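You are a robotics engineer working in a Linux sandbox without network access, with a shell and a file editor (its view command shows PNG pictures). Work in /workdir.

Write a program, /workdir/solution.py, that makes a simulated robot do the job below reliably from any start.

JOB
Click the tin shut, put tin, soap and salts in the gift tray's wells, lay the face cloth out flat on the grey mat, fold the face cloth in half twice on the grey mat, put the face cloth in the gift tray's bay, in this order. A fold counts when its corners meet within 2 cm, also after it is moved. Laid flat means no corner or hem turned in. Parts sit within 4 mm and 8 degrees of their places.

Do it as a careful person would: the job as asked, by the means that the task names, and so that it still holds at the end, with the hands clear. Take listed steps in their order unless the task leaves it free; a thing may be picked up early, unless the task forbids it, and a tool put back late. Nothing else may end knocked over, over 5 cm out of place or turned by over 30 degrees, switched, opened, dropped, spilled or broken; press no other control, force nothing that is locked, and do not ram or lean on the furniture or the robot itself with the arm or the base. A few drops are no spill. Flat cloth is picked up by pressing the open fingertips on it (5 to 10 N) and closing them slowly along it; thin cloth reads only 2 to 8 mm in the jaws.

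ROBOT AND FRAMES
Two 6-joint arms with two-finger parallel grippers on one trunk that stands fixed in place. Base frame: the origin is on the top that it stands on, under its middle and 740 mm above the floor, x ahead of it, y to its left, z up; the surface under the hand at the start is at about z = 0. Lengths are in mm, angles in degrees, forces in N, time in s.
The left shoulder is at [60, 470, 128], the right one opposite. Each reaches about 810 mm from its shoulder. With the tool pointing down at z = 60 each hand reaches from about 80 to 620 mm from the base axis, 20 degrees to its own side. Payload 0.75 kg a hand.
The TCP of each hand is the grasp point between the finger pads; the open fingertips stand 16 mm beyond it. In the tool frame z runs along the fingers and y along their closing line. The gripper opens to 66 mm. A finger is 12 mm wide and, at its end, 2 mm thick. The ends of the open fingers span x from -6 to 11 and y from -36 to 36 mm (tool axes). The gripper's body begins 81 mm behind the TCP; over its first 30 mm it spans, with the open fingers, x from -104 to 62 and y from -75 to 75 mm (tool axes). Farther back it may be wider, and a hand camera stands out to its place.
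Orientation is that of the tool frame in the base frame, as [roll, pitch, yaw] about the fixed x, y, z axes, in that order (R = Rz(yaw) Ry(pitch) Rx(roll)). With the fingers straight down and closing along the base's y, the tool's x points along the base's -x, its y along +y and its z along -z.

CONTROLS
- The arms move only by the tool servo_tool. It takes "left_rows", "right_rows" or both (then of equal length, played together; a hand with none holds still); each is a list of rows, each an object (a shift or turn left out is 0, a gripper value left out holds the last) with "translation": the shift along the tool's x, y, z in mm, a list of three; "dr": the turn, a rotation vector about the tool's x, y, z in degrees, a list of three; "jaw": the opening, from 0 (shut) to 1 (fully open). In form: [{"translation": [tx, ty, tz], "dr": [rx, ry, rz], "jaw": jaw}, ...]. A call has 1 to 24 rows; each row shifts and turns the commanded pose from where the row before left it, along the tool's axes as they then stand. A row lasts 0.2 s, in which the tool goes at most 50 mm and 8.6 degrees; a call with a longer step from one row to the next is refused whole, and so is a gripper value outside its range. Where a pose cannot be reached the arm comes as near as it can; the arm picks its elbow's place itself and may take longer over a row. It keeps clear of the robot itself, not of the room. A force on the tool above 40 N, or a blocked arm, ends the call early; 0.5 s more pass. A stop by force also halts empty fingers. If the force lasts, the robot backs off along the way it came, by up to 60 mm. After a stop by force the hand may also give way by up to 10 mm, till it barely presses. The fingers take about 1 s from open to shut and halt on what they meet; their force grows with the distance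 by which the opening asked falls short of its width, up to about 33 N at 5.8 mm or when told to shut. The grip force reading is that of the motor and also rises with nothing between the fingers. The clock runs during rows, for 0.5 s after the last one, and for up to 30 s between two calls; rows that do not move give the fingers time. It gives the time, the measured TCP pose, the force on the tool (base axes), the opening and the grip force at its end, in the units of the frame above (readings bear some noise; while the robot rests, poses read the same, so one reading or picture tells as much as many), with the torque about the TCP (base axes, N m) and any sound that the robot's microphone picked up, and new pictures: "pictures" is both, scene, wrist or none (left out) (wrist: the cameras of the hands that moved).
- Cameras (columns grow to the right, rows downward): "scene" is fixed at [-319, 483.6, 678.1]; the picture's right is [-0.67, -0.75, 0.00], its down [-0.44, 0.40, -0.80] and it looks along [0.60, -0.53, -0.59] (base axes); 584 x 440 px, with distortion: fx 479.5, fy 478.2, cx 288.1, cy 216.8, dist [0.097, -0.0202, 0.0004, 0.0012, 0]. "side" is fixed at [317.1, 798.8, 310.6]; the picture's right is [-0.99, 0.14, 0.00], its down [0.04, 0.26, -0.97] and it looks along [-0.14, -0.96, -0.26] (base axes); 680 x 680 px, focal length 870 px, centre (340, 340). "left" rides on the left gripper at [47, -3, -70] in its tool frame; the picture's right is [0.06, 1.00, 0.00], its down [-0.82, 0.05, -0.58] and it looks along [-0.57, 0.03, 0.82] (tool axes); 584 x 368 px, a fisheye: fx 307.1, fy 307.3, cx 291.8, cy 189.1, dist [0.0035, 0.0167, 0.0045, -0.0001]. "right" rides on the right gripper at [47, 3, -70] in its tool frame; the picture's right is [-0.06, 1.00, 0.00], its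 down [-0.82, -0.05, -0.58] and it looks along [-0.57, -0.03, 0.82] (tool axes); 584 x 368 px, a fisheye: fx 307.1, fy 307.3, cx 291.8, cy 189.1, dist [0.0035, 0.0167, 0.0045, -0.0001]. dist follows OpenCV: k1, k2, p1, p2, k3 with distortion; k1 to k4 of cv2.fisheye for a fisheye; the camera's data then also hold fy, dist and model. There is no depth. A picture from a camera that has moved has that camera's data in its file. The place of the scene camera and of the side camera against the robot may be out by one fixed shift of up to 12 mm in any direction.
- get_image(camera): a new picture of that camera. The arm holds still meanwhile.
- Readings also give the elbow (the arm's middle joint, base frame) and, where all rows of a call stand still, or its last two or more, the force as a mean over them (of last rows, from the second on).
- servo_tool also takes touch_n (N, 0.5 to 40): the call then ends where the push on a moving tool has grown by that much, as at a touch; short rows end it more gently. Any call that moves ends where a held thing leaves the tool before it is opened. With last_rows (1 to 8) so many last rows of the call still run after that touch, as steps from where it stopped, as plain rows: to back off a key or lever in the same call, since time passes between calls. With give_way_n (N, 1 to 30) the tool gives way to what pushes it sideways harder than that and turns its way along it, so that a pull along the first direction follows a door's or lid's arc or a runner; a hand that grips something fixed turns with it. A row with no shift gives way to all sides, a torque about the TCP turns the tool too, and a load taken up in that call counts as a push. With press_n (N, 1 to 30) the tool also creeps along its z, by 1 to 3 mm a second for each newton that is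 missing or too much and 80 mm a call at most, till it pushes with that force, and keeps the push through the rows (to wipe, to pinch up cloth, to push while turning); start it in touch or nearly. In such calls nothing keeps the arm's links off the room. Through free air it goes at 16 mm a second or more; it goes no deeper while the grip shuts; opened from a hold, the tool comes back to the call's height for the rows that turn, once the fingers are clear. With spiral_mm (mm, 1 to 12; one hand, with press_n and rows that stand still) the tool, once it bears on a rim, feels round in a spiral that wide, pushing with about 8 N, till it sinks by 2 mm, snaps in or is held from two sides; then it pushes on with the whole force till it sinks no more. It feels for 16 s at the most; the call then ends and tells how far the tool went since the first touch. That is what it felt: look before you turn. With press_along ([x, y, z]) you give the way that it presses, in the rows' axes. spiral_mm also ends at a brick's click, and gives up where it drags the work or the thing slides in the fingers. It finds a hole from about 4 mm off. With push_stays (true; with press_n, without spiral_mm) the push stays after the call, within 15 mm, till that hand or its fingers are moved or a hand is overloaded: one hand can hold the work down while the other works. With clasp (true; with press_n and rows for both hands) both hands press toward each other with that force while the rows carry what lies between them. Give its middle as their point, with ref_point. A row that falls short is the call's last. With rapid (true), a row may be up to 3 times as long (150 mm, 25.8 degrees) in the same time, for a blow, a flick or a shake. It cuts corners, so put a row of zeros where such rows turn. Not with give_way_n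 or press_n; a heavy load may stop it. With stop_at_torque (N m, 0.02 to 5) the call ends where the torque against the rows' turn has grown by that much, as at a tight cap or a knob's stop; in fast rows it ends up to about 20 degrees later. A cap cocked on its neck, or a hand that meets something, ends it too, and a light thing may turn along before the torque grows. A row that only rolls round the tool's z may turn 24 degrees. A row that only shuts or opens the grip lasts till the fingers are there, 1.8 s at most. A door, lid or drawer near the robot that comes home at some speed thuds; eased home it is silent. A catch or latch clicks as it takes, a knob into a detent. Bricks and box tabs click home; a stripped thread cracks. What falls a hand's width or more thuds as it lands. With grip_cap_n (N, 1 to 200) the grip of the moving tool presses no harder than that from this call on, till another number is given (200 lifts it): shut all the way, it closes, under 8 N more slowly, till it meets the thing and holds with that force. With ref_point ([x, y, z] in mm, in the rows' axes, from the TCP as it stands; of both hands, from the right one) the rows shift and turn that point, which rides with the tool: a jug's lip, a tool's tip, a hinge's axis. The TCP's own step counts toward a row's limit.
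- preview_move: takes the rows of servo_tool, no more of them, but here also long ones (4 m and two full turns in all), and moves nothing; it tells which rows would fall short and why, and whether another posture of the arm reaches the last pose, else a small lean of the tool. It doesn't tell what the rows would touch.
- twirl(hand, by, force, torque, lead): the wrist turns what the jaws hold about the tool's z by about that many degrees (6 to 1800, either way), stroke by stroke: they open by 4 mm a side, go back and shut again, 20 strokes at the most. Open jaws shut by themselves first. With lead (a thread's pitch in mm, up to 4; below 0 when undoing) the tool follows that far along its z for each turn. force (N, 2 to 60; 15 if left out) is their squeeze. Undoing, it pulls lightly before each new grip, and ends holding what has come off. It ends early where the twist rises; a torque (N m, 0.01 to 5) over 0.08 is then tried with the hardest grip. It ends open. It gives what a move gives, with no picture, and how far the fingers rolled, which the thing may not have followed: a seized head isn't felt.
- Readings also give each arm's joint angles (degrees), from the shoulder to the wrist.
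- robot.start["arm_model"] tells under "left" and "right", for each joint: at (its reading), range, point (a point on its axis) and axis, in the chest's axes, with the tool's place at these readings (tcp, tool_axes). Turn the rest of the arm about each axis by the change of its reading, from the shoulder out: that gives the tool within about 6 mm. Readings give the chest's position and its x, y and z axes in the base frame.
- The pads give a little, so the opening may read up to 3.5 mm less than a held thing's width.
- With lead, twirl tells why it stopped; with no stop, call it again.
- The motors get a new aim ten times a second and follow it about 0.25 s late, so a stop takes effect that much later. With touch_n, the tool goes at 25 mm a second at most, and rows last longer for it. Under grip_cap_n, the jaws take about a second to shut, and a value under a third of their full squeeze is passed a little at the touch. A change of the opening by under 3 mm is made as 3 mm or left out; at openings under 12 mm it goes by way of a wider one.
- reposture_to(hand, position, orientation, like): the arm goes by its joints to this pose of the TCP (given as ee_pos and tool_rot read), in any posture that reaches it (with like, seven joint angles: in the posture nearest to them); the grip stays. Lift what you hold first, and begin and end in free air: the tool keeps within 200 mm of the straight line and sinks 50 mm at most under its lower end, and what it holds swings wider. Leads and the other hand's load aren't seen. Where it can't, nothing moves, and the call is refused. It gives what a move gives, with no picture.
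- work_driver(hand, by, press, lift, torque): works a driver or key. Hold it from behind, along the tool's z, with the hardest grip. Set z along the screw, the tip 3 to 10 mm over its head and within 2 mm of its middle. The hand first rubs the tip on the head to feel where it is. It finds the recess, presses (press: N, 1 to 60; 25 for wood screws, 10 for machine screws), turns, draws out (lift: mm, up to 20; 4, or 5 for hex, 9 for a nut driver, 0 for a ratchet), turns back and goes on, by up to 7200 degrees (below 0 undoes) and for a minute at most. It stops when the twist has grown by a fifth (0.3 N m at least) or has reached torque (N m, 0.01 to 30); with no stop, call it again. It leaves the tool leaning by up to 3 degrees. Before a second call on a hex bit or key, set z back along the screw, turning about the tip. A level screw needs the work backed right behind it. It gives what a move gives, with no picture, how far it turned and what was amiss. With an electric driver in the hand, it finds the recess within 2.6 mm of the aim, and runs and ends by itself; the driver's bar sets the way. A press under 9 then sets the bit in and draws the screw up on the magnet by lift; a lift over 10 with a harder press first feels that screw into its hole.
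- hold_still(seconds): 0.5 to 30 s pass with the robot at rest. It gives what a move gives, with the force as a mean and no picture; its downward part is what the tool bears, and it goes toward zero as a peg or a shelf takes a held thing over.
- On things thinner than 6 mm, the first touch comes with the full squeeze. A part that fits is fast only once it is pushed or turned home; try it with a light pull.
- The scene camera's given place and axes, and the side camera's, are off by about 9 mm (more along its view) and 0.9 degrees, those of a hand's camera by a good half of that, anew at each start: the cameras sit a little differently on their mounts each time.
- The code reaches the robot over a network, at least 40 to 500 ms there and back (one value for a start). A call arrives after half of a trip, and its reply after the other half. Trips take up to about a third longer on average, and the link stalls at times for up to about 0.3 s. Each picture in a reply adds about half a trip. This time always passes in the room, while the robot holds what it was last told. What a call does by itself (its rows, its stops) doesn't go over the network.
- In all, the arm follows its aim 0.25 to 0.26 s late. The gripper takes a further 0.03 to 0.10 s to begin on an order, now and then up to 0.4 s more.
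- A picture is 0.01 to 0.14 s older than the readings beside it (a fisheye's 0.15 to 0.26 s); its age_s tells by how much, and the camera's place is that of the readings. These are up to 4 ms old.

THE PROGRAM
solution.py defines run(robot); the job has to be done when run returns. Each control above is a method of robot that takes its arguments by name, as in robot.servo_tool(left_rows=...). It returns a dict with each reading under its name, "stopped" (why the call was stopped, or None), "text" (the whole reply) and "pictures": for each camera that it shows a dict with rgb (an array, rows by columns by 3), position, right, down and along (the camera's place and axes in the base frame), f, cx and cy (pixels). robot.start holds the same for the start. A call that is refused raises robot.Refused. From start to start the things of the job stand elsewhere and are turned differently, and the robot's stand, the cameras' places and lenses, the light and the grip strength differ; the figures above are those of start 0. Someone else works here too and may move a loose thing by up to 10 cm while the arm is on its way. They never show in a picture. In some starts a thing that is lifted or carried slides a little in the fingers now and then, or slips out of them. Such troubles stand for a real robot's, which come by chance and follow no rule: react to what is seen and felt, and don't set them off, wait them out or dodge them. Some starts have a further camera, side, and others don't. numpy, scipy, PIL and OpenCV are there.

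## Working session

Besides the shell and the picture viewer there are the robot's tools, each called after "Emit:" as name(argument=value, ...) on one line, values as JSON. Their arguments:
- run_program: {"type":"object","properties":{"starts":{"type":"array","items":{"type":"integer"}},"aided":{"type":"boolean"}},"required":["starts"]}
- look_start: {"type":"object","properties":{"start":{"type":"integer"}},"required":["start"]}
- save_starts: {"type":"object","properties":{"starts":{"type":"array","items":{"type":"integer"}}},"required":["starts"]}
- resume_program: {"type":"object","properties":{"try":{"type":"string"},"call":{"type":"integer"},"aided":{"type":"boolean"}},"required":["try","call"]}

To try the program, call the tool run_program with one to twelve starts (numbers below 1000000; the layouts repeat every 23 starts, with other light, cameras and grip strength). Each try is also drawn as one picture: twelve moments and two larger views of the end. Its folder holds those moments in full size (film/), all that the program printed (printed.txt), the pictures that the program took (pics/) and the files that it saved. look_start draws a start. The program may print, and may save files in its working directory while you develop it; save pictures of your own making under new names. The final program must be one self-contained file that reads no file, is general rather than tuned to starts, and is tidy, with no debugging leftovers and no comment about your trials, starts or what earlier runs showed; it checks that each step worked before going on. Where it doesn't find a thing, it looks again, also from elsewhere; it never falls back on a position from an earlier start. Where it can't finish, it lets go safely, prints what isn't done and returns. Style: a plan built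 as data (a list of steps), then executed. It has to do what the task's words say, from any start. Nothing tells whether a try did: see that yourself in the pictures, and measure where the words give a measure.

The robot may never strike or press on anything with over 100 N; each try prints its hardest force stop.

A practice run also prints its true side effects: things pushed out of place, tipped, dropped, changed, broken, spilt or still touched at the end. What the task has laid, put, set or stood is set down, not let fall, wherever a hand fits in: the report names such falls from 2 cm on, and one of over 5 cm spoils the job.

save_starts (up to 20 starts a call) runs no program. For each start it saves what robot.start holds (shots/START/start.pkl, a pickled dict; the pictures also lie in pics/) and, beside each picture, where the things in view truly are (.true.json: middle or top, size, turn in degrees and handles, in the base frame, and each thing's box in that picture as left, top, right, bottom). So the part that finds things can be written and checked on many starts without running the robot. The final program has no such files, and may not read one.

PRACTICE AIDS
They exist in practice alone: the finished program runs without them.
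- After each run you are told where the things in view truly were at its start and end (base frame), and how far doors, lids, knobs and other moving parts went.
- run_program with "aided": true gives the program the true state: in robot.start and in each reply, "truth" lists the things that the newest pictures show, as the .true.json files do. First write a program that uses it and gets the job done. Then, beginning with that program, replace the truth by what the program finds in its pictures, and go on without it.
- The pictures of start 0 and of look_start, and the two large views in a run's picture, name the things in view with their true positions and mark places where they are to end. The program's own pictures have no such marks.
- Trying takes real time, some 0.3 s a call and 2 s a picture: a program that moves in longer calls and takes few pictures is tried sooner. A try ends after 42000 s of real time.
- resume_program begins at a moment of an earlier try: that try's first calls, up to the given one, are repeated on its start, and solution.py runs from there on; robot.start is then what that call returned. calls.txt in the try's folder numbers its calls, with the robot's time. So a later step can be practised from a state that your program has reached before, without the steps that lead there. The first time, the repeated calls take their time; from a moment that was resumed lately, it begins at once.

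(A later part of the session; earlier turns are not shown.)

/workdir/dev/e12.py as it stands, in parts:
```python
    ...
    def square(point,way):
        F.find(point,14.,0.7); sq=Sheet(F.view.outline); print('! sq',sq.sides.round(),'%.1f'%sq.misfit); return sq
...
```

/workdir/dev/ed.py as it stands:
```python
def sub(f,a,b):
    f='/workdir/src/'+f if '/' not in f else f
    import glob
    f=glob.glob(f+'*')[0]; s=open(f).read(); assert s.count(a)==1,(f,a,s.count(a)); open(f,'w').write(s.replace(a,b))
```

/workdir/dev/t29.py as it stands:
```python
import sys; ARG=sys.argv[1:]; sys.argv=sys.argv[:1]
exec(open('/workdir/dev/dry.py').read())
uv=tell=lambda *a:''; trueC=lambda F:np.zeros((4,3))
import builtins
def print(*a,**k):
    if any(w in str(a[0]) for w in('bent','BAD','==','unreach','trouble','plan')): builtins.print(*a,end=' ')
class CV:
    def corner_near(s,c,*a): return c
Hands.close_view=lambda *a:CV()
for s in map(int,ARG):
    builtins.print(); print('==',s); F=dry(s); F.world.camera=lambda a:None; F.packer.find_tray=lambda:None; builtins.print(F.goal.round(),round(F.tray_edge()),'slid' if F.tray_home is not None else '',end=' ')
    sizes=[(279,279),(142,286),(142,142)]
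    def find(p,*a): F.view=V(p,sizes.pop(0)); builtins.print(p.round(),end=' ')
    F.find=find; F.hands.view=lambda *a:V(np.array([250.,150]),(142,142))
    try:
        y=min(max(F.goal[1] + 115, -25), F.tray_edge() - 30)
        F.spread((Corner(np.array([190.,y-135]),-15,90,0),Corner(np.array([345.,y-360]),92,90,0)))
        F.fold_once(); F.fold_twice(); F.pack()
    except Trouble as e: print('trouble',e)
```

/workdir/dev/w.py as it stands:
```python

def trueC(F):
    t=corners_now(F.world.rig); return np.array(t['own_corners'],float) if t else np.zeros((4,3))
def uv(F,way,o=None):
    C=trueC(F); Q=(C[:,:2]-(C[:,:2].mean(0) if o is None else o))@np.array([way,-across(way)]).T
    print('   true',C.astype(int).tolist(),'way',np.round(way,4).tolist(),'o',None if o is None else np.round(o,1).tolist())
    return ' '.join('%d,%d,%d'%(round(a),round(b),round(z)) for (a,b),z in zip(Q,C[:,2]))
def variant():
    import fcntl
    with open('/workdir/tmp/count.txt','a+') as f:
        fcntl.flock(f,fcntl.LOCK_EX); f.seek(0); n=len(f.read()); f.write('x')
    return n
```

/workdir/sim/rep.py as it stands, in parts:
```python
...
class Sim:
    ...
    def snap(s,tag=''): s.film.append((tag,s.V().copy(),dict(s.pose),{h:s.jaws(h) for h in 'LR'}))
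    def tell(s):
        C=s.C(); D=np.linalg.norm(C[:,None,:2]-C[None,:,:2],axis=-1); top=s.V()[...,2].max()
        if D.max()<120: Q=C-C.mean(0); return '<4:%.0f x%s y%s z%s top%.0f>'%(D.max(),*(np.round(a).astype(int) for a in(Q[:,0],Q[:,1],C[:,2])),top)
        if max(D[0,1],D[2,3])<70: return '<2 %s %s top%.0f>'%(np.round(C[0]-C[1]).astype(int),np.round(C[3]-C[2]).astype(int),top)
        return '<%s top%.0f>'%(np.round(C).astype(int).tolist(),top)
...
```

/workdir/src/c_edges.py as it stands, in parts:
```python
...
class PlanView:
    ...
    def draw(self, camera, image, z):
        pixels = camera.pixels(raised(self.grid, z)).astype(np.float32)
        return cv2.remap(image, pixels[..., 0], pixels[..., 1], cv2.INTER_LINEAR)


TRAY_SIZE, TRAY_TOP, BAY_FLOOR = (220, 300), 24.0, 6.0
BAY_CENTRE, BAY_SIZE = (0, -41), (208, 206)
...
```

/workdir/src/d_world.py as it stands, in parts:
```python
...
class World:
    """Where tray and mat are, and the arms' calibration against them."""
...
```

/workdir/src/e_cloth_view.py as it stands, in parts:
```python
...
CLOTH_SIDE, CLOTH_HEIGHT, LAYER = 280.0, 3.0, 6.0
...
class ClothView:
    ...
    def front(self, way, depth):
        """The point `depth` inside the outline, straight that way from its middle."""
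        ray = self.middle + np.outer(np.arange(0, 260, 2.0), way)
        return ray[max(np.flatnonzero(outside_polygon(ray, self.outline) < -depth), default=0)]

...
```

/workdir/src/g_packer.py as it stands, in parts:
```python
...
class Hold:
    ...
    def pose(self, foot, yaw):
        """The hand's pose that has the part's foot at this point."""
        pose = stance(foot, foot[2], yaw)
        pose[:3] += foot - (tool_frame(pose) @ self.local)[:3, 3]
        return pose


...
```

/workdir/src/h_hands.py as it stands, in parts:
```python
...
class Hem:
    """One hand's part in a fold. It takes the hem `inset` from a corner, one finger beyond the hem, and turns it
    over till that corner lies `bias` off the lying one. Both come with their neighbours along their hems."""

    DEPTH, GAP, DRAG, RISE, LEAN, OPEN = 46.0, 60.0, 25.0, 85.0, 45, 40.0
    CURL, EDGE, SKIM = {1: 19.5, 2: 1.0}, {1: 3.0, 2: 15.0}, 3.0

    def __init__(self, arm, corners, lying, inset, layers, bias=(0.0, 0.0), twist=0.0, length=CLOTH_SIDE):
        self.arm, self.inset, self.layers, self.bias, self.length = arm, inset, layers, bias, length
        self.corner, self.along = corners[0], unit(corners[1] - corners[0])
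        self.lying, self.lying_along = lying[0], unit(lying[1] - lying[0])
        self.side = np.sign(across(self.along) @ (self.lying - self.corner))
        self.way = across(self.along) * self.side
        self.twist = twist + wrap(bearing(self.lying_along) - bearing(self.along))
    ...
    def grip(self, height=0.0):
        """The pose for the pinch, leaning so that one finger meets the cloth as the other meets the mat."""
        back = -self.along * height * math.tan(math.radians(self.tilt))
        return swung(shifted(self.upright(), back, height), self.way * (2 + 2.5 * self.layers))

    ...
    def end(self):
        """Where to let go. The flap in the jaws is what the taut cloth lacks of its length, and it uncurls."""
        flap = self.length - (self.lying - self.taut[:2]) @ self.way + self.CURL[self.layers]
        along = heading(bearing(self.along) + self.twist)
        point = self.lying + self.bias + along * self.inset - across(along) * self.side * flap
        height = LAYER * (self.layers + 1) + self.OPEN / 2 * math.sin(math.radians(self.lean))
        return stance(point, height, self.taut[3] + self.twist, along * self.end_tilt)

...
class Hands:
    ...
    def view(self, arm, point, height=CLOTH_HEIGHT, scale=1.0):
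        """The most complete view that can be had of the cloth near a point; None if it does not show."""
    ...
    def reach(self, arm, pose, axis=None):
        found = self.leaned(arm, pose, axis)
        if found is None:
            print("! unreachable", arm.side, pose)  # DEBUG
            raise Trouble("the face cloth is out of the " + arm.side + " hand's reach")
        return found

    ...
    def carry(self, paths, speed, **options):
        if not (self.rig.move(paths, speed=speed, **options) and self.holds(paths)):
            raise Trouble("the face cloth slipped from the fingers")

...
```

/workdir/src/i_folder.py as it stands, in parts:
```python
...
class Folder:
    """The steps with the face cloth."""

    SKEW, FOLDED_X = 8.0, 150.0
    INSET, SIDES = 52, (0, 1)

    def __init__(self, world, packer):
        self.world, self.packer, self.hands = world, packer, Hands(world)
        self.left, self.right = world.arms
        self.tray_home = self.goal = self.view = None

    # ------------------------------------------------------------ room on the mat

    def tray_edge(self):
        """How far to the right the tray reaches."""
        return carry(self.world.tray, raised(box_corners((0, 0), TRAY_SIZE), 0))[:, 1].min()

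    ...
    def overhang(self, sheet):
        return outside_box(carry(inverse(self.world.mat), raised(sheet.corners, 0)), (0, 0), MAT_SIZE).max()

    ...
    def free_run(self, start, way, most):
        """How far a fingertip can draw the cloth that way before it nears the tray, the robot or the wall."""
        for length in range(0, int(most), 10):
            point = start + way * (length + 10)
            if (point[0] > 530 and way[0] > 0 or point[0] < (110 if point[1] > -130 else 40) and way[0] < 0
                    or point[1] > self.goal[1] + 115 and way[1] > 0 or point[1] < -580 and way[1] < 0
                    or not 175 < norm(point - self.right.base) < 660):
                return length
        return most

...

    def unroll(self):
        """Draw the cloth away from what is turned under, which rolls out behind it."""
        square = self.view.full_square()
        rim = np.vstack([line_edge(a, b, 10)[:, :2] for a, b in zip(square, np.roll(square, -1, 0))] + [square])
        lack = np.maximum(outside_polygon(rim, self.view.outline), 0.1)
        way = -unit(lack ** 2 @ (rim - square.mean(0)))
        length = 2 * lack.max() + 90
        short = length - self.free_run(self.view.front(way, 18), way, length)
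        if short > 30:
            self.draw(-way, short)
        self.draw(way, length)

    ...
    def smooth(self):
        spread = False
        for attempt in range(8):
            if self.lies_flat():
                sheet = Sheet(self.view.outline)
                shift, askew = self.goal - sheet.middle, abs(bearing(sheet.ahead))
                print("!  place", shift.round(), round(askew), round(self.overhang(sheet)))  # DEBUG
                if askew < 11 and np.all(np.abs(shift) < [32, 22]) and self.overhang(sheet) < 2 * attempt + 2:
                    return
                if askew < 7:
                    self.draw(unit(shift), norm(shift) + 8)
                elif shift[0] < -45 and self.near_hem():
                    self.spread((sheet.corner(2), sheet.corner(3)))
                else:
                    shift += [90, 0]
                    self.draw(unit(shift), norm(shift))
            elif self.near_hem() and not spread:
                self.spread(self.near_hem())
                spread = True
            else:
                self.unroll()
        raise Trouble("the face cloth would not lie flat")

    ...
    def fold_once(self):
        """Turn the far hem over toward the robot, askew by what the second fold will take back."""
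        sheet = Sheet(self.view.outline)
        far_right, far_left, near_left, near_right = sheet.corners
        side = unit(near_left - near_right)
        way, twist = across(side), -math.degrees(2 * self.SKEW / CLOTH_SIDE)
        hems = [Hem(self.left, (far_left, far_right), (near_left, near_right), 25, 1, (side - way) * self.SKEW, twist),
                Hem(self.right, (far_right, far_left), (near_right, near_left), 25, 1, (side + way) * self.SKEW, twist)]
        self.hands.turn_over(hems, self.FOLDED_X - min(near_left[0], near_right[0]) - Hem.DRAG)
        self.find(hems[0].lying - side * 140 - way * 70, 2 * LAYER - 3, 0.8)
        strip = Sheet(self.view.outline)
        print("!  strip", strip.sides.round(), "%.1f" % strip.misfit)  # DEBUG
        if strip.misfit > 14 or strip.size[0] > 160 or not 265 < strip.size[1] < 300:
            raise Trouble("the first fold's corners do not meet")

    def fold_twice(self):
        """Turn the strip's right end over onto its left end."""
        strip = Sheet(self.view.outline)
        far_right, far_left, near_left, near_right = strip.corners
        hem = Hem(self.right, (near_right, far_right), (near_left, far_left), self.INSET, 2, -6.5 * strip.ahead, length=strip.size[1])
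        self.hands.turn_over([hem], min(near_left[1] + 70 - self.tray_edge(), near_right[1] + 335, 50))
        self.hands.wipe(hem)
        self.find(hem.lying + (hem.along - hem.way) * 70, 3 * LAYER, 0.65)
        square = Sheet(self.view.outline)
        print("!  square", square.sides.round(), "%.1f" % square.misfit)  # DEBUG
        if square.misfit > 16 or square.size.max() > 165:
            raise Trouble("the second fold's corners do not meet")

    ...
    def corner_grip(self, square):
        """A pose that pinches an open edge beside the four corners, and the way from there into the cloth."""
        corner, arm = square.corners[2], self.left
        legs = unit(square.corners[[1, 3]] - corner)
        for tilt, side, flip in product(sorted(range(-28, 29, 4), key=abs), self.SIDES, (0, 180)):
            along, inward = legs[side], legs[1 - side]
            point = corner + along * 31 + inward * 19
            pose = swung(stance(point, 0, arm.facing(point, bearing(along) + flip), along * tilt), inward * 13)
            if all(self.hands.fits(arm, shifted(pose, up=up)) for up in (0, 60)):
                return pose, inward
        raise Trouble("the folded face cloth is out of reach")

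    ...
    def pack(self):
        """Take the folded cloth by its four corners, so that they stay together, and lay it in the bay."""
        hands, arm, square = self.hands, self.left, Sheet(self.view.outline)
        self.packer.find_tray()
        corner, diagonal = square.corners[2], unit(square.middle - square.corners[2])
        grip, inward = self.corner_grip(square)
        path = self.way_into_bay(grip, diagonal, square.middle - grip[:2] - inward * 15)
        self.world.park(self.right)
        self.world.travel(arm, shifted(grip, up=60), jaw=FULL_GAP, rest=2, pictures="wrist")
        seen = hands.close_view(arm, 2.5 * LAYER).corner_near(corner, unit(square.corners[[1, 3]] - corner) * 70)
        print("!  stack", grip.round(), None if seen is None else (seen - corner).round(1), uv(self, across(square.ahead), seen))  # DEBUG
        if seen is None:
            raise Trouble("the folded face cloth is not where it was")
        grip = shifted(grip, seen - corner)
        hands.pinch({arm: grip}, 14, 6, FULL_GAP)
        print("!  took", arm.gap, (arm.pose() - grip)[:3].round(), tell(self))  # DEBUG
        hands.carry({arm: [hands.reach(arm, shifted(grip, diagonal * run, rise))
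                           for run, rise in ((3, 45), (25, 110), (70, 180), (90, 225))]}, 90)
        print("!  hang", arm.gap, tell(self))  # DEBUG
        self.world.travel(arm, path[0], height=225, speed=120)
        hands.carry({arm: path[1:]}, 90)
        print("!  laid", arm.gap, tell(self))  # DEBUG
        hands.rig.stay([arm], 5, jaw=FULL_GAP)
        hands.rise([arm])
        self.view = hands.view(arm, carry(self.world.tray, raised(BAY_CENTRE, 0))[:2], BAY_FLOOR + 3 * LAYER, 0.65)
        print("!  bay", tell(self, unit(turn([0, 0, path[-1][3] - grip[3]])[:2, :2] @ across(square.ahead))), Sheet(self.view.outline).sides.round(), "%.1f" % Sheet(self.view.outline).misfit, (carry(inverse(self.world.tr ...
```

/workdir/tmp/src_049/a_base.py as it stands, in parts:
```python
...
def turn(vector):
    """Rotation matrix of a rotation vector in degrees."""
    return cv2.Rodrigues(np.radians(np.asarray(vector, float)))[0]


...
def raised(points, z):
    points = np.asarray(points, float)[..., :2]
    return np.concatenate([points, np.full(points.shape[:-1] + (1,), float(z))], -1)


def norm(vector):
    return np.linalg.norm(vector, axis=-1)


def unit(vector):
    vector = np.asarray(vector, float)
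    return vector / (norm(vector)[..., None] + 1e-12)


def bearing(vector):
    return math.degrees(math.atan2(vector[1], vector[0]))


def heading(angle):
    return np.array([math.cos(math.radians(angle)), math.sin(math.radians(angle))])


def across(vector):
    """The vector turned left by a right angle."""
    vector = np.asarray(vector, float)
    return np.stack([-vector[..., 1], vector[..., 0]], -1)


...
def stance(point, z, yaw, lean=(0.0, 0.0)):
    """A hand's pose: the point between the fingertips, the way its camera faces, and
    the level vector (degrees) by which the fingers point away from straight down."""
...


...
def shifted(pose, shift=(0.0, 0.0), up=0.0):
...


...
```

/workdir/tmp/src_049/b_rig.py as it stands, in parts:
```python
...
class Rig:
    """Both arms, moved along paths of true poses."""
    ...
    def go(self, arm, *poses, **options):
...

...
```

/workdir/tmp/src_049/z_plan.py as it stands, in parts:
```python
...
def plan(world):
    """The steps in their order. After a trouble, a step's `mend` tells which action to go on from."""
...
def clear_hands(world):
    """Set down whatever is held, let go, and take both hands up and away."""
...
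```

View /workdir/tmp/m1.png

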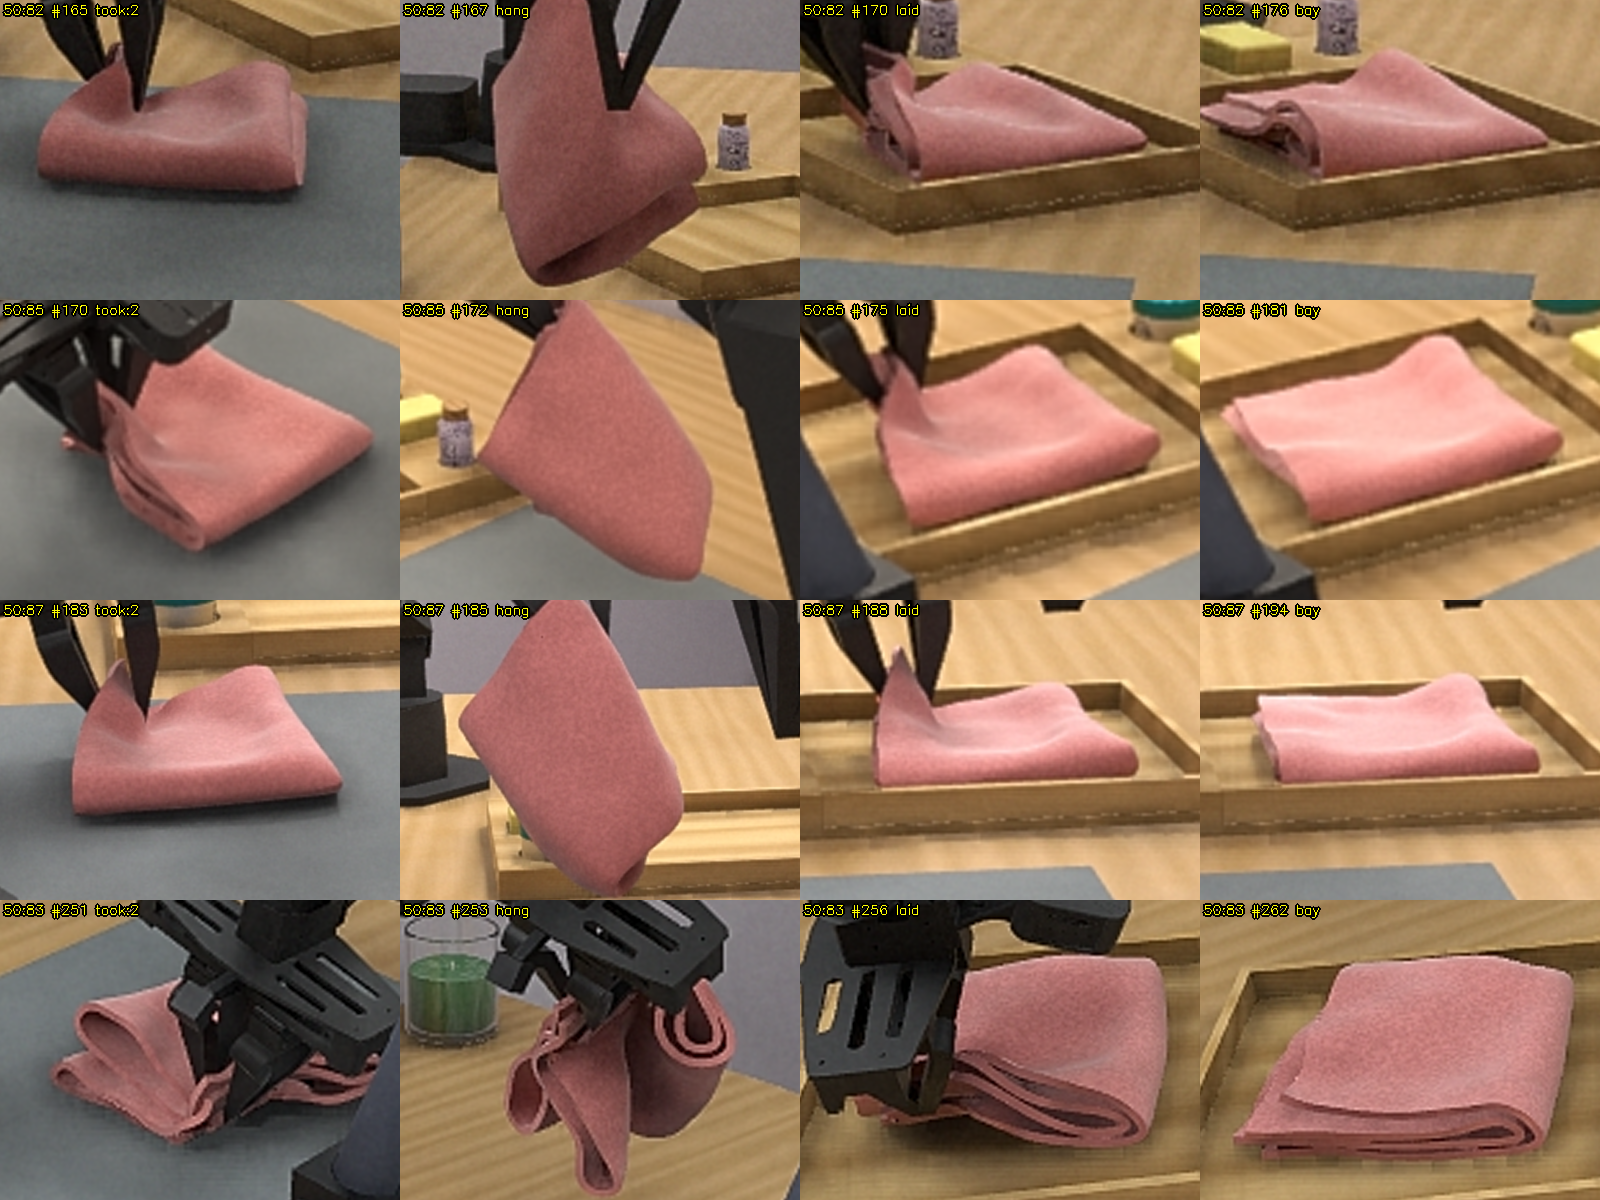

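```bash
cd /workdir && cp -r src tmp/src_050 && python3 - <<'E'
exec(open('/workdir/dev/ed.py').read())
sub('i_','''    SKEW, FOLDED_X = 8.0, 150.0
    INSET, SIDES = 52, (0, 1)
''','''    SKEW, OVER_RIGHT, OVER_LEFT, FOLDED_X = 12.0, 3.0, -7.0, 150.0
    INSET, SIDES = 50, (1, 0)
''')
sub('i_','''        way, twist = across(side), -math.degrees(2 * self.SKEW / CLOTH_SIDE)
        hems = [Hem(self.left, (far_left, far_right), (near_left, near_right), 25, 1, (side - way) * self.SKEW, twist),
                Hem(self.right, (far_right, far_left), (near_right, near_left), 25, 1, (side + way) * self.SKEW, twist)]
''','''        way, twist = across(side), math.degrees((self.OVER_LEFT - self.OVER_RIGHT) / CLOTH_SIDE)
        hems = [Hem(self.left, (far_left, far_right), (near_left, near_right), 25, 1,
                    side * self.SKEW + way * self.OVER_LEFT, twist),
                Hem(self.right, (far_right, far_left), (near_right, near_left), 25, 1,
                    side * self.SKEW + way * self.OVER_RIGHT, twist)]
''')
sub('i_','''self.INSET, 2, -6.5 * strip.ahead, length=strip.size[1])''','''self.INSET, 2, length=strip.size[1])''')
sub('h_','''{1: 19.5, 2: 1.0}''','''{1: 19.5, 2: -3.0}''')
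sub('i_','''        for tilt, side, flip in product(sorted(range(-28, 29, 4), key=abs), self.SIDES, (0, 180)):''',
'''        for side, tilt, flip in product(self.SIDES, sorted(range(-28, 29, 4), key=abs), (0, 180)):''')
sub('i_','''                    or point[1] > self.goal[1] + 115 and way[1] > 0 or''','''                    or point[1] > self.tray_edge() - 28 and way[1] > 0 or''')
sub('i_','''                if askew < 7:
                    self.draw(unit(shift), norm(shift) + 8)
''','''                if askew < 7:
                    self.move_by(shift)
''')
sub('i_','''                    shift += [90, 0]
                    self.draw(unit(shift), norm(shift))
''','''                    self.move_by(shift + [90, 0])
''')
sub('i_','''    def unroll(self):''','''    def move_by(self, shift):
        """Draw the flat cloth by a shift, or by as much of it as there is room for."""
        def gain(way):
            wanted = max(shift @ way, 0)
            return wanted ** 2 - (wanted - min(self.free_run(self.view.front(way, 18), way, wanted), wanted)) ** 2

        way = max((heading(bearing(shift) + more) for more in sorted(range(-60, 61, 15), key=abs)), key=gain)
        self.draw(way, shift @ way + 8)

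    def unroll(self):''')
sub('i_','''        for length in range(0, int(most), 10):
            point = start + way * (length + 10)''','''        for length in range(0, int(most), 5):
            point = start + way * (length + 5)''')
sub('i_','''self.overhang(sheet) < 2 * attempt + 2:''','''self.overhang(sheet) < 3 * attempt + 2:''')
sub('i_','''        self.view = hands.view(arm, carry(self.world.tray, raised(BAY_CENTRE, 0))[:2], BAY_FLOOR + 3 * LAYER, 0.65)
''','''        T = turn([0, 0, path[-1][3] - grip[3]])[:2, :2]  # DEBUG
        print("!  free", tell(self, T @ across(square.ahead)))  # DEBUG
        tidy(self, path[-1], T @ inward, T @ diagonal, T @ across(square.ahead))  # DEBUG
        self.view = hands.view(arm, carry(self.world.tray, raised(BAY_CENTRE, 0))[:2], BAY_FLOOR + 3 * LAYER, 0.65)
''')
E
cat > dev/e19.py <<'E'

def tidy(F,end,inward,diag,way):
    H,arm=F.hands,F.left; rig=H.rig
    p=H.reach(arm,stance(end[:2]+inward*12,BAY_FLOOR+38,end[3]))
    rig.go(arm,shifted(p,up=30),jaw=0,rest=4); rig.go(arm,p,speed=60)
    rig.go(arm,shifted(p,up=-17),speed=30,rest=3); z=arm.pose()[2]; f=arm.force[2]
    rig.go(arm,shifted(p,up=30)); print('!  pat %.0f %.0f'%(z,f),tell(F,way))
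    a,b=(H.reach(arm,stance(end[:2]+inward*15+diag*r,BAY_FLOOR+F.WIPE,end[3])) for r in (50,-22))
    rig.go(arm,shifted(a,up=45),shifted(a,up=8),speed=80); rig.go(arm,a,b,speed=40); z=arm.pose()[2]
    rig.go(arm,shifted(b,up=50)); print('!  swept %.0f'%z,tell(F,way))
def run(robot):
    W=World(Rig(robot)); steps=plan(W); n=variant(); F=steps[6].action.__self__
    Folder.SKEW,Folder.OVER_RIGHT,Folder.OVER_LEFT=((12,3,-7),(17,3,-7),(14,-1,-3))[n%3]; Folder.WIPE=(21,25)[n//3%2]
    print('! V',n,Folder.SKEW,Folder.OVER_RIGHT,Folder.OVER_LEFT,Folder.WIPE)
    for k,step in enumerate(steps):
        try:
            if k>5: snap(F,str(k))
            print('! step',step.name,'%.0f'%W.rig.reply['time_s']) if step.name[:3] in('lay','hav') else 0; step.action()
        except Trouble as e:
            print('! trouble',e)
            if 'meet' not in str(e): break
    clear_hands(W)
ECHO=0
E
sed -i 's/^uv=tell=/tidy=uv=tell=/' dev/t29.py; python3 dev/t29.py 1 2 4 7 9 12 15 17 19 5 6 2>&1 | cut -c1-220; grep -n "flap = " src/h_hands.py
```

```text
== 1 [ 215. -136.] 21    BAD left 1 [ 213. -162.   17.  -90.   -3.  -20.] True 71 [ 215. -136.] !  plan 50 [(8, 45, 4), (4, 45, 8)]  [ 220. -136.] !  plan 50 [(0, 45, 12)]    BAD right 1 [194. -89.  49. 185.  13. -44.] T
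== 2 [ 215. -136.] 75    BAD left 1 [ 213. -162.   17.  -90.   -3.  -20.] True 71 [ 215. -136.] !  plan 50 [(8, 45, 4), (4, 45, 8)]  [ 220. -136.] !  plan 10 [(0, 40, 16)]  [219. -98.] 
== 4 [ 215. -184.] 92  [ 215. -184.] !  plan 50 [(20, 45, 4), (0, 45, 8)]  [ 220. -184.] !  plan 10 [(0, 45, 8)]  [ 219. -146.] 
== 7 [ 215. -184.] 26  [ 215. -184.] !  plan 50 [(20, 45, 4), (0, 45, 8)]  [ 220. -184.] !  plan 10 [(0, 45, 8)]    BAD right 1 [196. -97.  50. 183.   9. -45.] True 1 [ 219. -146.] 
== 9 [ 215. -184.] 33  [ 215. -184.] !  plan 50 [(20, 45, 4), (0, 45, 8)]  [ 220. -184.] !  plan 10 [(0, 45, 8)]  [ 219. -146.] 
== 12 [ 215. -184.] 67  [ 215. -184.] !  plan 50 [(20, 45, 4), (0, 45, 8)]  [ 220. -184.] !  plan 10 [(0, 45, 8)]  [ 219. -146.] 
== 15 [ 215. -136.] 47 slid   BAD left 1 [ 213. -162.   17.  -90.   -3.  -20.] True 71 [ 215. -136.] !  plan 50 [(8, 45, 4), (4, 45, 8)]  [ 220. -136.] !  plan 30 [(0, 40, 8)]  [ 219. -118.] 
== 17 [ 215. -184.] -1 slid [ 215. -184.] !  plan 50 [(20, 45, 4), (0, 45, 8)]  [ 220. -184.] !  plan 10 [(0, 45, 8)]  [ 219. -146.] 
== 19 [ 171. -150.] 75  [ 171. -150.] !  plan 94 [(12, 45, 4), (0, 45, 8)]  [ 220. -150.] !  plan 10 [(0, 40, 8)]  [ 219. -112.] 
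== 5 [215. -86.] 77  [215. -86.] !  plan 50 [(4, 45, 4), (8, 45, 8)]  [220. -86.] !  plan 49 [(0, 35, 8)]  [219. -88.] 
== 6 [ 215. -136.] 26    BAD left 1 [ 213. -162.   17.  -90.   -3.  -20.] True 71 [ 215. -136.] !  plan 50 [(8, 45, 4), (4, 45, 8)]  [ 220. -136.] !  plan 50 [(0, 45, 12)]    BAD right 1 [194. -89.  49. 185.  13. -44.] T
37:        flap = self.length - (self.lying - self.taut[:2]) @ self.way + self.CURL[self.layers]
```

```bash
cd /workdir && : > tmp/count.txt && dev/build.sh dev/tell.py dev/w.py dev/snap.py src/z_plan.py dev/e19.py
```

```text
(no output)
```

Emit:
run_program(starts=[74,75,88,93,94,96,99,101,104,106,107,109], aided=true)

```text
start 74: the program ran to its end; ended at 586 s after 248 calls; force stops 0; side effects: none; picture: runs/051_start74/film.png
truly, at the start (base frame, mm): scrub tin middle [288.0, 172.0, 23.0], turned 105.0 degrees; soap bar middle [354.0, 290.0, 20.0], turned 97.0 degrees; bath salt tube middle [261.0, 268.0, 37.0], turned 105.0 degrees; tin lid middle [381.0, 198.0, 12.0], turned 105.0 degrees; face cloth middle [271.0, -333.0, 21.0], its own corners [[260.0, -407.0, 5.0], [327.0, -338.0, 3.0], [285.0, -192.0, 3.0], [178.0, -399.0, 5.0]], 35% lying open; grey mat top [185.0, -60.0, 0.0], turned 90.0 degrees; gift tray's bay top [327.0, 233.0, 6.0], turned 105.0 degrees; gift tray middle [287.0, 223.0, 12.0], turned 105.0 degrees; cotton bud pot middle [675.0, -330.0, 48.0], turned -75.0 degrees
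truly, at the end (base frame, mm): scrub tin middle [202.0, 131.0, 29.0], turned 103.0 degrees; soap bar middle [183.0, 203.0, 28.0], turned 105.0 degrees; bath salt tube middle [165.0, 270.0, 37.0], turned 102.0 degrees; tin lid middle [202.0, 131.0, 44.0], turned 106.0 degrees; face cloth middle [329.0, 230.0, 19.0], its own corners [[251.0, 265.0, 36.0], [247.0, 269.0, 24.0], [244.0, 284.0, 15.0], [245.0, 273.0, 10.0]], 26% lying open; grey mat top [185.0, -60.0, 0.0], turned 90.0 degrees; gift tray's bay top [327.0, 233.0, 6.0], turned 105.0 degrees; gift tray middle [287.0, 223.0, 12.0], turned 105.0 degrees; jar candle middle [665.0, -450.0, 45.0], turned -100.0 degrees; cotton bud pot middle [675.0, -330.0, 48.0], turned -75.0 degrees
wall 2061 s |

start 75: the program ran to its end; ended at 492 s after 222 calls; force stops 1, the hardest at 47 N; side effects: none; picture: runs/051_start75/film.png
truly, at the start (base frame, mm): scrub tin middle [285.0, 184.0, 23.0], turned -173.0 degrees; soap bar middle [176.0, 264.0, 20.0], turned 179.0 degrees; bath salt tube middle [186.0, 169.0, 37.0], turned -173.0 degrees; tin lid middle [270.0, 280.0, 12.0], turned -173.0 degrees; face cloth middle [277.0, -406.0, 22.0], its own corners [[248.0, -476.0, 6.0], [328.0, -418.0, 3.0], [301.0, -267.0, 3.0], [179.0, -457.0, 4.0]], 33% lying open; grey mat top [185.0, -110.0, 0.0], turned 90.0 degrees; gift tray's bay top [229.0, 230.0, 6.0], turned -173.0 degrees; gift tray middle [234.0, 189.0, 12.0], turned -173.0 degrees
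truly, at the end (base frame, mm): scrub tin middle [315.0, 92.0, 29.0], turned -174.0 degrees; soap bar middle [241.0, 83.0, 28.0], turned -173.0 degrees; bath salt tube middle [172.0, 74.0, 37.0], turned -175.0 degrees; tin lid middle [315.0, 92.0, 44.0], turned -173.0 degrees; face cloth middle [235.0, 223.0, 21.0], its own corners [[164.0, 277.0, 27.0], [164.0, 285.0, 19.0], [169.0, 289.0, 15.0], [180.0, 290.0, 9.0]], 25% lying open; grey mat top [185.0, -110.0, 0.0], turned 90.0 degrees; gift tray's bay top [229.0, 230.0, 6.0], turned -173.0 degrees; gift tray middle [234.0, 189.0, 12.0], turned -173.0 degrees; cotton bud pot middle [675.0, -380.0, 48.0], turned -75.0 degrees; jar candle middle [665.0, -500.0, 45.0], turned -100.0 degrees
wall 1859 s |

start 88: the program ran to its end; ended at 531 s after 233 calls; force stops 1, the hardest at 47 N; side effects: none; picture: runs/051_start88/film.png
truly, at the start (base frame, mm): scrub tin middle [145.0, 180.0, 23.0], turned 111.0 degrees; soap bar middle [197.0, 306.0, 20.0], turned 103.0 degrees; bath salt tube middle [107.0, 272.0, 37.0], turned 111.0 degrees; tin lid middle [235.0, 217.0, 12.0], turned 111.0 degrees; face cloth middle [306.0, -510.0, 22.0], its own corners [[281.0, -579.0, 7.0], [360.0, -519.0, 3.0], [319.0, -368.0, 3.0], [214.0, -569.0, 4.0]], 33% lying open; grey mat top [135.0, -160.0, 0.0], turned 90.0 degrees; gift tray's bay top [176.0, 246.0, 6.0], turned 111.0 degrees; gift tray middle [138.0, 231.0, 12.0], turned 111.0 degrees
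truly, at the end (base frame, mm): scrub tin middle [64.0, 130.0, 29.0], turned 106.0 degrees; soap bar middle [36.0, 200.0, 28.0], turned 111.0 degrees; bath salt tube middle [11.0, 264.0, 37.0], turned 113.0 degrees; tin lid middle [64.0, 130.0, 44.0], turned 112.0 degrees; face cloth middle [178.0, 240.0, 19.0], its own corners [[96.0, 287.0, 30.0], [96.0, 284.0, 20.0], [105.0, 293.0, 12.0], [94.0, 267.0, 16.0]], 25% lying open; grey mat top [135.0, -160.0, 0.0], turned 90.0 degrees; gift tray's bay top [176.0, 246.0, 6.0], turned 111.0 degrees; gift tray middle [138.0, 231.0, 12.0], turned 111.0 degrees; cotton bud pot middle [625.0, -430.0, 48.0], turned -75.0 degrees; jar candle middle [615.0, -550.0, 45.0], turned -100.0 degrees
wall 1967 s |

start 93: the program ran to its end; ended at 490 s after 205 calls; force stops 0; side effects: none; picture: runs/051_start93/film.png
truly, at the start (base frame, mm): scrub tin middle [242.0, 86.0, 23.0], turned 88.0 degrees; soap bar middle [340.0, 181.0, 20.0], turned 80.0 degrees; bath salt tube middle [244.0, 186.0, 37.0], turned 88.0 degrees; tin lid middle [339.0, 85.0, 12.0], turned 88.0 degrees; face cloth middle [306.0, -437.0, 22.0], its own corners [[272.0, -508.0, 3.0], [355.0, -454.0, 3.0], [352.0, -302.0, 3.0], [208.0, -481.0, 4.0]], 33% lying open; grey mat top [185.0, -110.0, 0.0], turned 90.0 degrees; gift tray's bay top [297.0, 134.0, 6.0], turned 88.0 degrees; gift tray middle [256.0, 136.0, 12.0], turned 88.0 degrees; cotton bud pot middle [675.0, -380.0, 48.0], turned -75.0 degrees
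truly, at the end (base frame, mm): scrub tin middle [147.0, 73.0, 29.0], turned 87.0 degrees; soap bar middle [150.0, 146.0, 28.0], turned 88.0 degrees; bath salt tube middle [152.0, 216.0, 37.0], turned 87.0 degrees; tin lid middle [147.0, 73.0, 44.0], turned 88.0 degrees; face cloth middle [292.0, 123.0, 18.0], its own corners [[249.0, 212.0, 23.0], [242.0, 210.0, 17.0], [254.0, 207.0, 11.0], [242.0, 187.0, 10.0]], 26% lying open; grey mat top [185.0, -110.0, 0.0], turned 90.0 degrees; gift tray's bay top [297.0, 134.0, 6.0], turned 88.0 degrees; gift tray middle [256.0, 136.0, 12.0], turned 88.0 degrees; cotton bud pot middle [675.0, -380.0, 48.0], turned -75.0 degrees; jar candle middle [665.0, -500.0, 45.0], turned -100.0 degrees
wall 1887 s |

start 94: the program ran to its end; ended at 393 s after 189 calls; force stops 0; side effects: none; picture: runs/051_start94/film.png
truly, at the start (base frame, mm): scrub tin middle [237.0, 244.0, 23.0], turned 31.0 degrees; soap bar middle [369.0, 215.0, 20.0], turned 23.0 degrees; bath salt tube middle [322.0, 298.0, 37.0], turned 31.0 degrees; tin lid middle [289.0, 162.0, 12.0], turned 31.0 degrees; face cloth middle [350.0, -419.0, 20.0], its own corners [[304.0, -480.0, 3.0], [398.0, -448.0, 3.0], [419.0, -292.0, 3.0], [246.0, -448.0, 4.0]], 35% lying open; grey mat top [185.0, -110.0, 0.0], turned 90.0 degrees; gift tray's bay top [307.0, 225.0, 6.0], turned 31.0 degrees; gift tray middle [286.0, 260.0, 12.0], turned 31.0 degrees
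truly, at the end (base frame, mm): scrub tin middle [174.0, 316.0, 29.0], turned 27.0 degrees; soap bar middle [237.0, 355.0, 28.0], turned 31.0 degrees; bath salt tube middle [296.0, 390.0, 37.0], turned 31.0 degrees; tin lid middle [174.0, 316.0, 44.0], turned 31.0 degrees; face cloth middle [309.0, 223.0, 21.0], its own corners [[217.0, 231.0, 15.0], [224.0, 262.0, 9.0], [229.0, 236.0, 9.0], [212.0, 245.0, 18.0]], 26% lying open; grey mat top [185.0, -110.0, 0.0], turned 90.0 degrees; gift tray's bay top [307.0, 225.0, 6.0], turned 31.0 degrees; gift tray middle [286.0, 260.0, 12.0], turned 31.0 degrees; cotton bud pot middle [675.0, -380.0, 48.0], turned -75.0 degrees; jar candle middle [665.0, -500.0, 45.0], turned -100.0 degrees
wall 1623 s |

start 96: the program ran to its end; ended at 576 s after 233 calls; force stops 0; side effects: none; picture: runs/051_start96/film.png
truly, at the start (base frame, mm): scrub tin middle [204.0, 263.0, 23.0], turned -86.0 degrees; soap bar middle [117.0, 158.0, 20.0], turned -94.0 degrees; bath salt tube middle [213.0, 163.0, 37.0], turned -86.0 degrees; tin lid middle [108.0, 254.0, 12.0], turned -86.0 degrees; face cloth middle [310.0, -505.0, 20.0], its own corners [[286.0, -575.0, 4.0], [364.0, -515.0, 3.0], [335.0, -363.0, 3.0], [205.0, -560.0, 4.0]], 35% lying open; grey mat top [185.0, -210.0, 0.0], turned 90.0 degrees; gift tray's bay top [155.0, 209.0, 6.0], turned -86.0 degrees; gift tray middle [196.0, 212.0, 12.0], turned -86.0 degrees
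truly, at the end (base frame, mm): scrub tin middle [296.0, 287.0, 29.0], turned -91.0 degrees; soap bar middle [301.0, 214.0, 28.0], turned -86.0 degrees; bath salt tube middle [307.0, 144.0, 37.0], turned -85.0 degrees; tin lid middle [296.0, 287.0, 44.0], turned -85.0 degrees; face cloth middle [155.0, 194.0, 28.0], its own corners [[228.0, 248.0, 9.0], [172.0, 108.0, 36.0], [204.0, 276.0, 12.0], [186.0, 271.0, 9.0]], 23% lying open; grey mat top [185.0, -210.0, 0.0], turned 90.0 degrees; gift tray's bay top [155.0, 209.0, 6.0], turned -86.0 degrees; gift tray middle [196.0, 212.0, 12.0], turned -86.0 degrees; cotton bud pot middle [675.0, -480.0, 48.0], turned -75.0 degrees
wall 2018 s |

start 99: the program ran to its end; ended at 489 s after 199 calls; force stops 0; side effects: none; picture: runs/051_start99/film.png
truly, at the start (base frame, mm): scrub tin middle [304.0, 177.0, 23.0], turned -175.0 degrees; soap bar middle [198.0, 263.0, 20.0], turned 177.0 degrees; bath salt tube middle [204.0, 167.0, 37.0], turned -175.0 degrees; tin lid middle [294.0, 274.0, 12.0], turned -175.0 degrees; face cloth middle [316.0, -575.0, 21.0], its own corners [[284.0, -648.0, 5.0], [366.0, -592.0, 3.0], [358.0, -439.0, 3.0], [211.0, -613.0, 5.0]], 34% lying open; grey mat top [185.0, -210.0, 0.0], turned 90.0 degrees; gift tray's bay top [250.0, 226.0, 6.0], turned -175.0 degrees; gift tray middle [253.0, 185.0, 12.0], turned -175.0 degrees; cotton bud pot middle [675.0, -480.0, 48.0], turned -75.0 degrees
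truly, at the end (base frame, mm): scrub tin middle [329.0, 86.0, 29.0], turned -179.0 degrees; soap bar middle [255.0, 80.0, 28.0], turned -175.0 degrees; bath salt tube middle [186.0, 74.0, 37.0], turned -176.0 degrees; tin lid middle [329.0, 86.0, 44.0], turned -176.0 degrees; face cloth middle [241.0, 234.0, 21.0], its own corners [[160.0, 286.0, 24.0], [167.0, 297.0, 18.0], [172.0, 291.0, 12.0], [182.0, 282.0, 9.0]], 26% lying open; grey mat top [185.0, -210.0, 0.0], turned 90.0 degrees; gift tray's bay top [250.0, 226.0, 6.0], turned -175.0 degrees; gift tray middle [253.0, 185.0, 12.0], turned -175.0 degrees; cotton bud pot middle [675.0, -480.0, 48.0], turned -75.0 degrees
wall 1859 s |

start 101: the program ran to its end; ended at 448 s after 203 calls; force stops 0; side effects: none; picture: runs/051_start101/film.png
truly, at the start (base frame, mm): scrub tin middle [299.0, 244.0, 23.0], turned -136.0 degrees; soap bar middle [163.0, 243.0, 20.0], turned -144.0 degrees; bath salt tube middle [229.0, 173.0, 37.0], turned -136.0 degrees; tin lid middle [230.0, 312.0, 12.0], turned -136.0 degrees; face cloth middle [305.0, -537.0, 21.0], its own corners [[285.0, -610.0, 7.0], [361.0, -547.0, 3.0], [327.0, -397.0, 3.0], [213.0, -598.0, 4.0]], 34% lying open; grey mat top [185.0, -210.0, 0.0], turned 90.0 degrees; gift tray's bay top [226.0, 247.0, 6.0], turned -136.0 degrees; gift tray middle [255.0, 218.0, 12.0], turned -136.0 degrees
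truly, at the end (base frame, mm): scrub tin middle [379.0, 189.0, 29.0], turned -140.0 degrees; soap bar middle [325.0, 136.0, 28.0], turned -136.0 degrees; bath salt tube middle [275.0, 89.0, 37.0], turned -131.0 degrees; tin lid middle [379.0, 189.0, 44.0], turned -136.0 degrees; face cloth middle [239.0, 240.0, 19.0], its own corners [[160.0, 276.0, 30.0], [152.0, 268.0, 24.0], [147.0, 266.0, 18.0], [144.0, 241.0, 14.0]], 27% lying open; grey mat top [185.0, -210.0, 0.0], turned 90.0 degrees; gift tray's bay top [227.0, 248.0, 6.0], turned -136.0 degrees; gift tray middle [255.0, 218.0, 12.0], turned -136.0 degrees; cotton bud pot middle [675.0, -480.0, 48.0], turned -75.0 degrees
wall 1817 s |

start 104: the program ran to its end; ended at 427 s after 197 calls; force stops 0; side effects: none; picture: runs/051_start104/film.png
truly, at the start (base frame, mm): scrub tin middle [222.0, 262.0, 23.0], turned -76.0 degrees; soap bar middle [156.0, 144.0, 20.0], turned -84.0 degrees; bath salt tube middle [249.0, 166.0, 37.0], turned -76.0 degrees; tin lid middle [129.0, 236.0, 12.0], turned -76.0 degrees; face cloth middle [309.0, -542.0, 23.0], its own corners [[299.0, -617.0, 5.0], [358.0, -537.0, 3.0], [291.0, -402.0, 3.0], [230.0, -619.0, 4.0]], 32% lying open; grey mat top [185.0, -210.0, 0.0], turned 90.0 degrees; gift tray's bay top [183.0, 201.0, 6.0], turned -76.0 degrees; gift tray middle [223.0, 211.0, 12.0], turned -76.0 degrees
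truly, at the end (base frame, mm): scrub tin middle [309.0, 303.0, 29.0], turned -79.0 degrees; soap bar middle [326.0, 231.0, 28.0], turned -75.0 degrees; bath salt tube middle [344.0, 164.0, 37.0], turned -75.0 degrees; tin lid middle [309.0, 303.0, 44.0], turned -75.0 degrees; face cloth middle [186.0, 195.0, 18.0], its own corners [[110.0, 244.0, 29.0], [103.0, 246.0, 19.0], [111.0, 254.0, 15.0], [122.0, 253.0, 9.0]], 26% lying open; grey mat top [185.0, -210.0, 0.0], turned 90.0 degrees; gift tray's bay top [183.0, 201.0, 6.0], turned -75.0 degrees; gift tray middle [223.0, 211.0, 12.0], turned -75.0 degrees; cotton bud pot middle [675.0, -480.0, 48.0], turned -75.0 degrees
wall 1672 s |

start 106: the program ran to its end; ended at 505 s after 226 calls; force stops 0; side effects: none; picture: runs/051_start106/film.png
truly, at the start (base frame, mm): scrub tin middle [348.0, 163.0, 23.0], turned 146.0 degrees; soap bar middle [319.0, 296.0, 20.0], turned 138.0 degrees; bath salt tube middle [264.0, 217.0, 37.0], turned 146.0 degrees; tin lid middle [400.0, 245.0, 12.0], turned 146.0 degrees; face cloth middle [315.0, -392.0, 22.0], its own corners [[303.0, -464.0, 8.0], [368.0, -389.0, 3.0], [295.0, -252.0, 3.0], [242.0, -471.0, 4.0]], 33% lying open; grey mat top [185.0, -110.0, 0.0], turned 90.0 degrees; gift tray's bay top [336.0, 235.0, 6.0], turned 146.0 degrees; gift tray middle [313.0, 201.0, 12.0], turned 146.0 degrees
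truly, at the end (base frame, mm): scrub tin middle [314.0, 78.0, 29.0], turned 144.0 degrees; soap bar middle [250.0, 121.0, 28.0], turned 147.0 degrees; bath salt tube middle [193.0, 158.0, 37.0], turned 150.0 degrees; tin lid middle [314.0, 78.0, 44.0], turned 147.0 degrees; face cloth middle [340.0, 264.0, 23.0], its own corners [[299.0, 343.0, 9.0], [306.0, 353.0, 9.0], [323.0, 342.0, 9.0], [325.0, 316.0, 9.0]], 25% lying open; grey mat top [185.0, -110.0, 0.0], turned 90.0 degrees; gift tray's bay top [338.0, 239.0, 6.0], turned 147.0 degrees; gift tray middle [315.0, 205.0, 12.0], turned 147.0 degrees; cotton bud pot middle [675.0, -380.0, 48.0], turned -75.0 degrees; jar candle middle [665.0, -500.0, 45.0], turned -100.0 degrees
wall 1953 s |

start 107: the program ran to its end; ended at 525 s after 244 calls; force stops 0; side effects: none; picture: runs/051_start107/film.png
truly, at the start (base frame, mm): scrub tin middle [225.0, 52.0, 23.0], turned 45.0 degrees; soap bar middle [361.0, 55.0, 20.0], turned 37.0 degrees; bath salt tube middle [295.0, 124.0, 37.0], turned 45.0 degrees; tin lid middle [295.0, -15.0, 12.0], turned 45.0 degrees; face cloth middle [323.0, -411.0, 21.0], its own corners [[309.0, -487.0, 7.0], [379.0, -418.0, 3.0], [335.0, -269.0, 3.0], [246.0, -479.0, 4.0]], 34% lying open; grey mat top [185.0, -110.0, 0.0], turned 90.0 degrees; gift tray's bay top [298.0, 50.0, 6.0], turned 45.0 degrees; gift tray middle [269.0, 79.0, 12.0], turned 45.0 degrees; cotton bud pot middle [675.0, -380.0, 48.0], turned -75.0 degrees; jar candle middle [665.0, -500.0, 45.0], turned -100.0 degrees
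truly, at the end (base frame, mm): scrub tin middle [152.0, 117.0, 29.0], turned 38.0 degrees; soap bar middle [208.0, 168.0, 28.0], turned 43.0 degrees; bath salt tube middle [257.0, 215.0, 37.0], turned 48.0 degrees; tin lid middle [152.0, 117.0, 44.0], turned 39.0 degrees; face cloth middle [313.0, 47.0, 19.0], its own corners [[226.0, 65.0, 31.0], [218.0, 59.0, 24.0], [220.0, 57.0, 18.0], [224.0, 42.0, 14.0]], 26% lying open; grey mat top [185.0, -110.0, 0.0], turned 90.0 degrees; gift tray's bay top [301.0, 56.0, 6.0], turned 43.0 degrees; gift tray middle [273.0, 86.0, 12.0], turned 43.0 degrees; cotton bud pot middle [675.0, -380.0, 48.0], turned -75.0 degrees; jar candle middle [665.0, -500.0, 45.0], turned -100.0 degrees
wall 2060 s |

start 109: the program ran to its end; ended at 584 s after 270 calls; force stops 0; side effects: none; picture: runs/051_start109/film.png
truly, at the start (base frame, mm): scrub tin middle [308.0, 34.0, 23.0], turned 135.0 degrees; soap bar middle [306.0, 170.0, 20.0], turned 127.0 degrees; bath salt tube middle [236.0, 104.0, 37.0], turned 135.0 degrees; tin lid middle [375.0, 104.0, 12.0], turned 135.0 degrees; face cloth middle [287.0, -554.0, 23.0], its own corners [[284.0, -629.0, 5.0], [332.0, -543.0, 3.0], [251.0, -418.0, 3.0], [218.0, -635.0, 4.0]], 31% lying open; grey mat top [185.0, -210.0, 0.0], turned 90.0 degrees; gift tray's bay top [310.0, 107.0, 6.0], turned 135.0 degrees; cotton bud pot middle [675.0, -480.0, 48.0], turned -75.0 degrees
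truly, at the end (base frame, mm): scrub tin middle [261.0, -36.0, 29.0], turned 137.0 degrees; soap bar middle [207.0, 17.0, 28.0], turned 136.0 degrees; bath salt tube middle [156.0, 63.0, 37.0], turned 142.0 degrees; tin lid middle [261.0, -36.0, 44.0], turned 141.0 degrees; face cloth middle [317.0, 109.0, 22.0], its own corners [[308.0, 205.0, 25.0], [311.0, 199.0, 16.0], [305.0, 191.0, 11.0], [309.0, 205.0, 31.0]], 26% lying open; grey mat top [185.0, -210.0, 0.0], turned 90.0 degrees; gift tray's bay top [313.0, 117.0, 6.0], turned 136.0 degrees; gift tray middle [285.0, 87.0, 12.0], turned 136.0 degrees
wall 2081 s |
```

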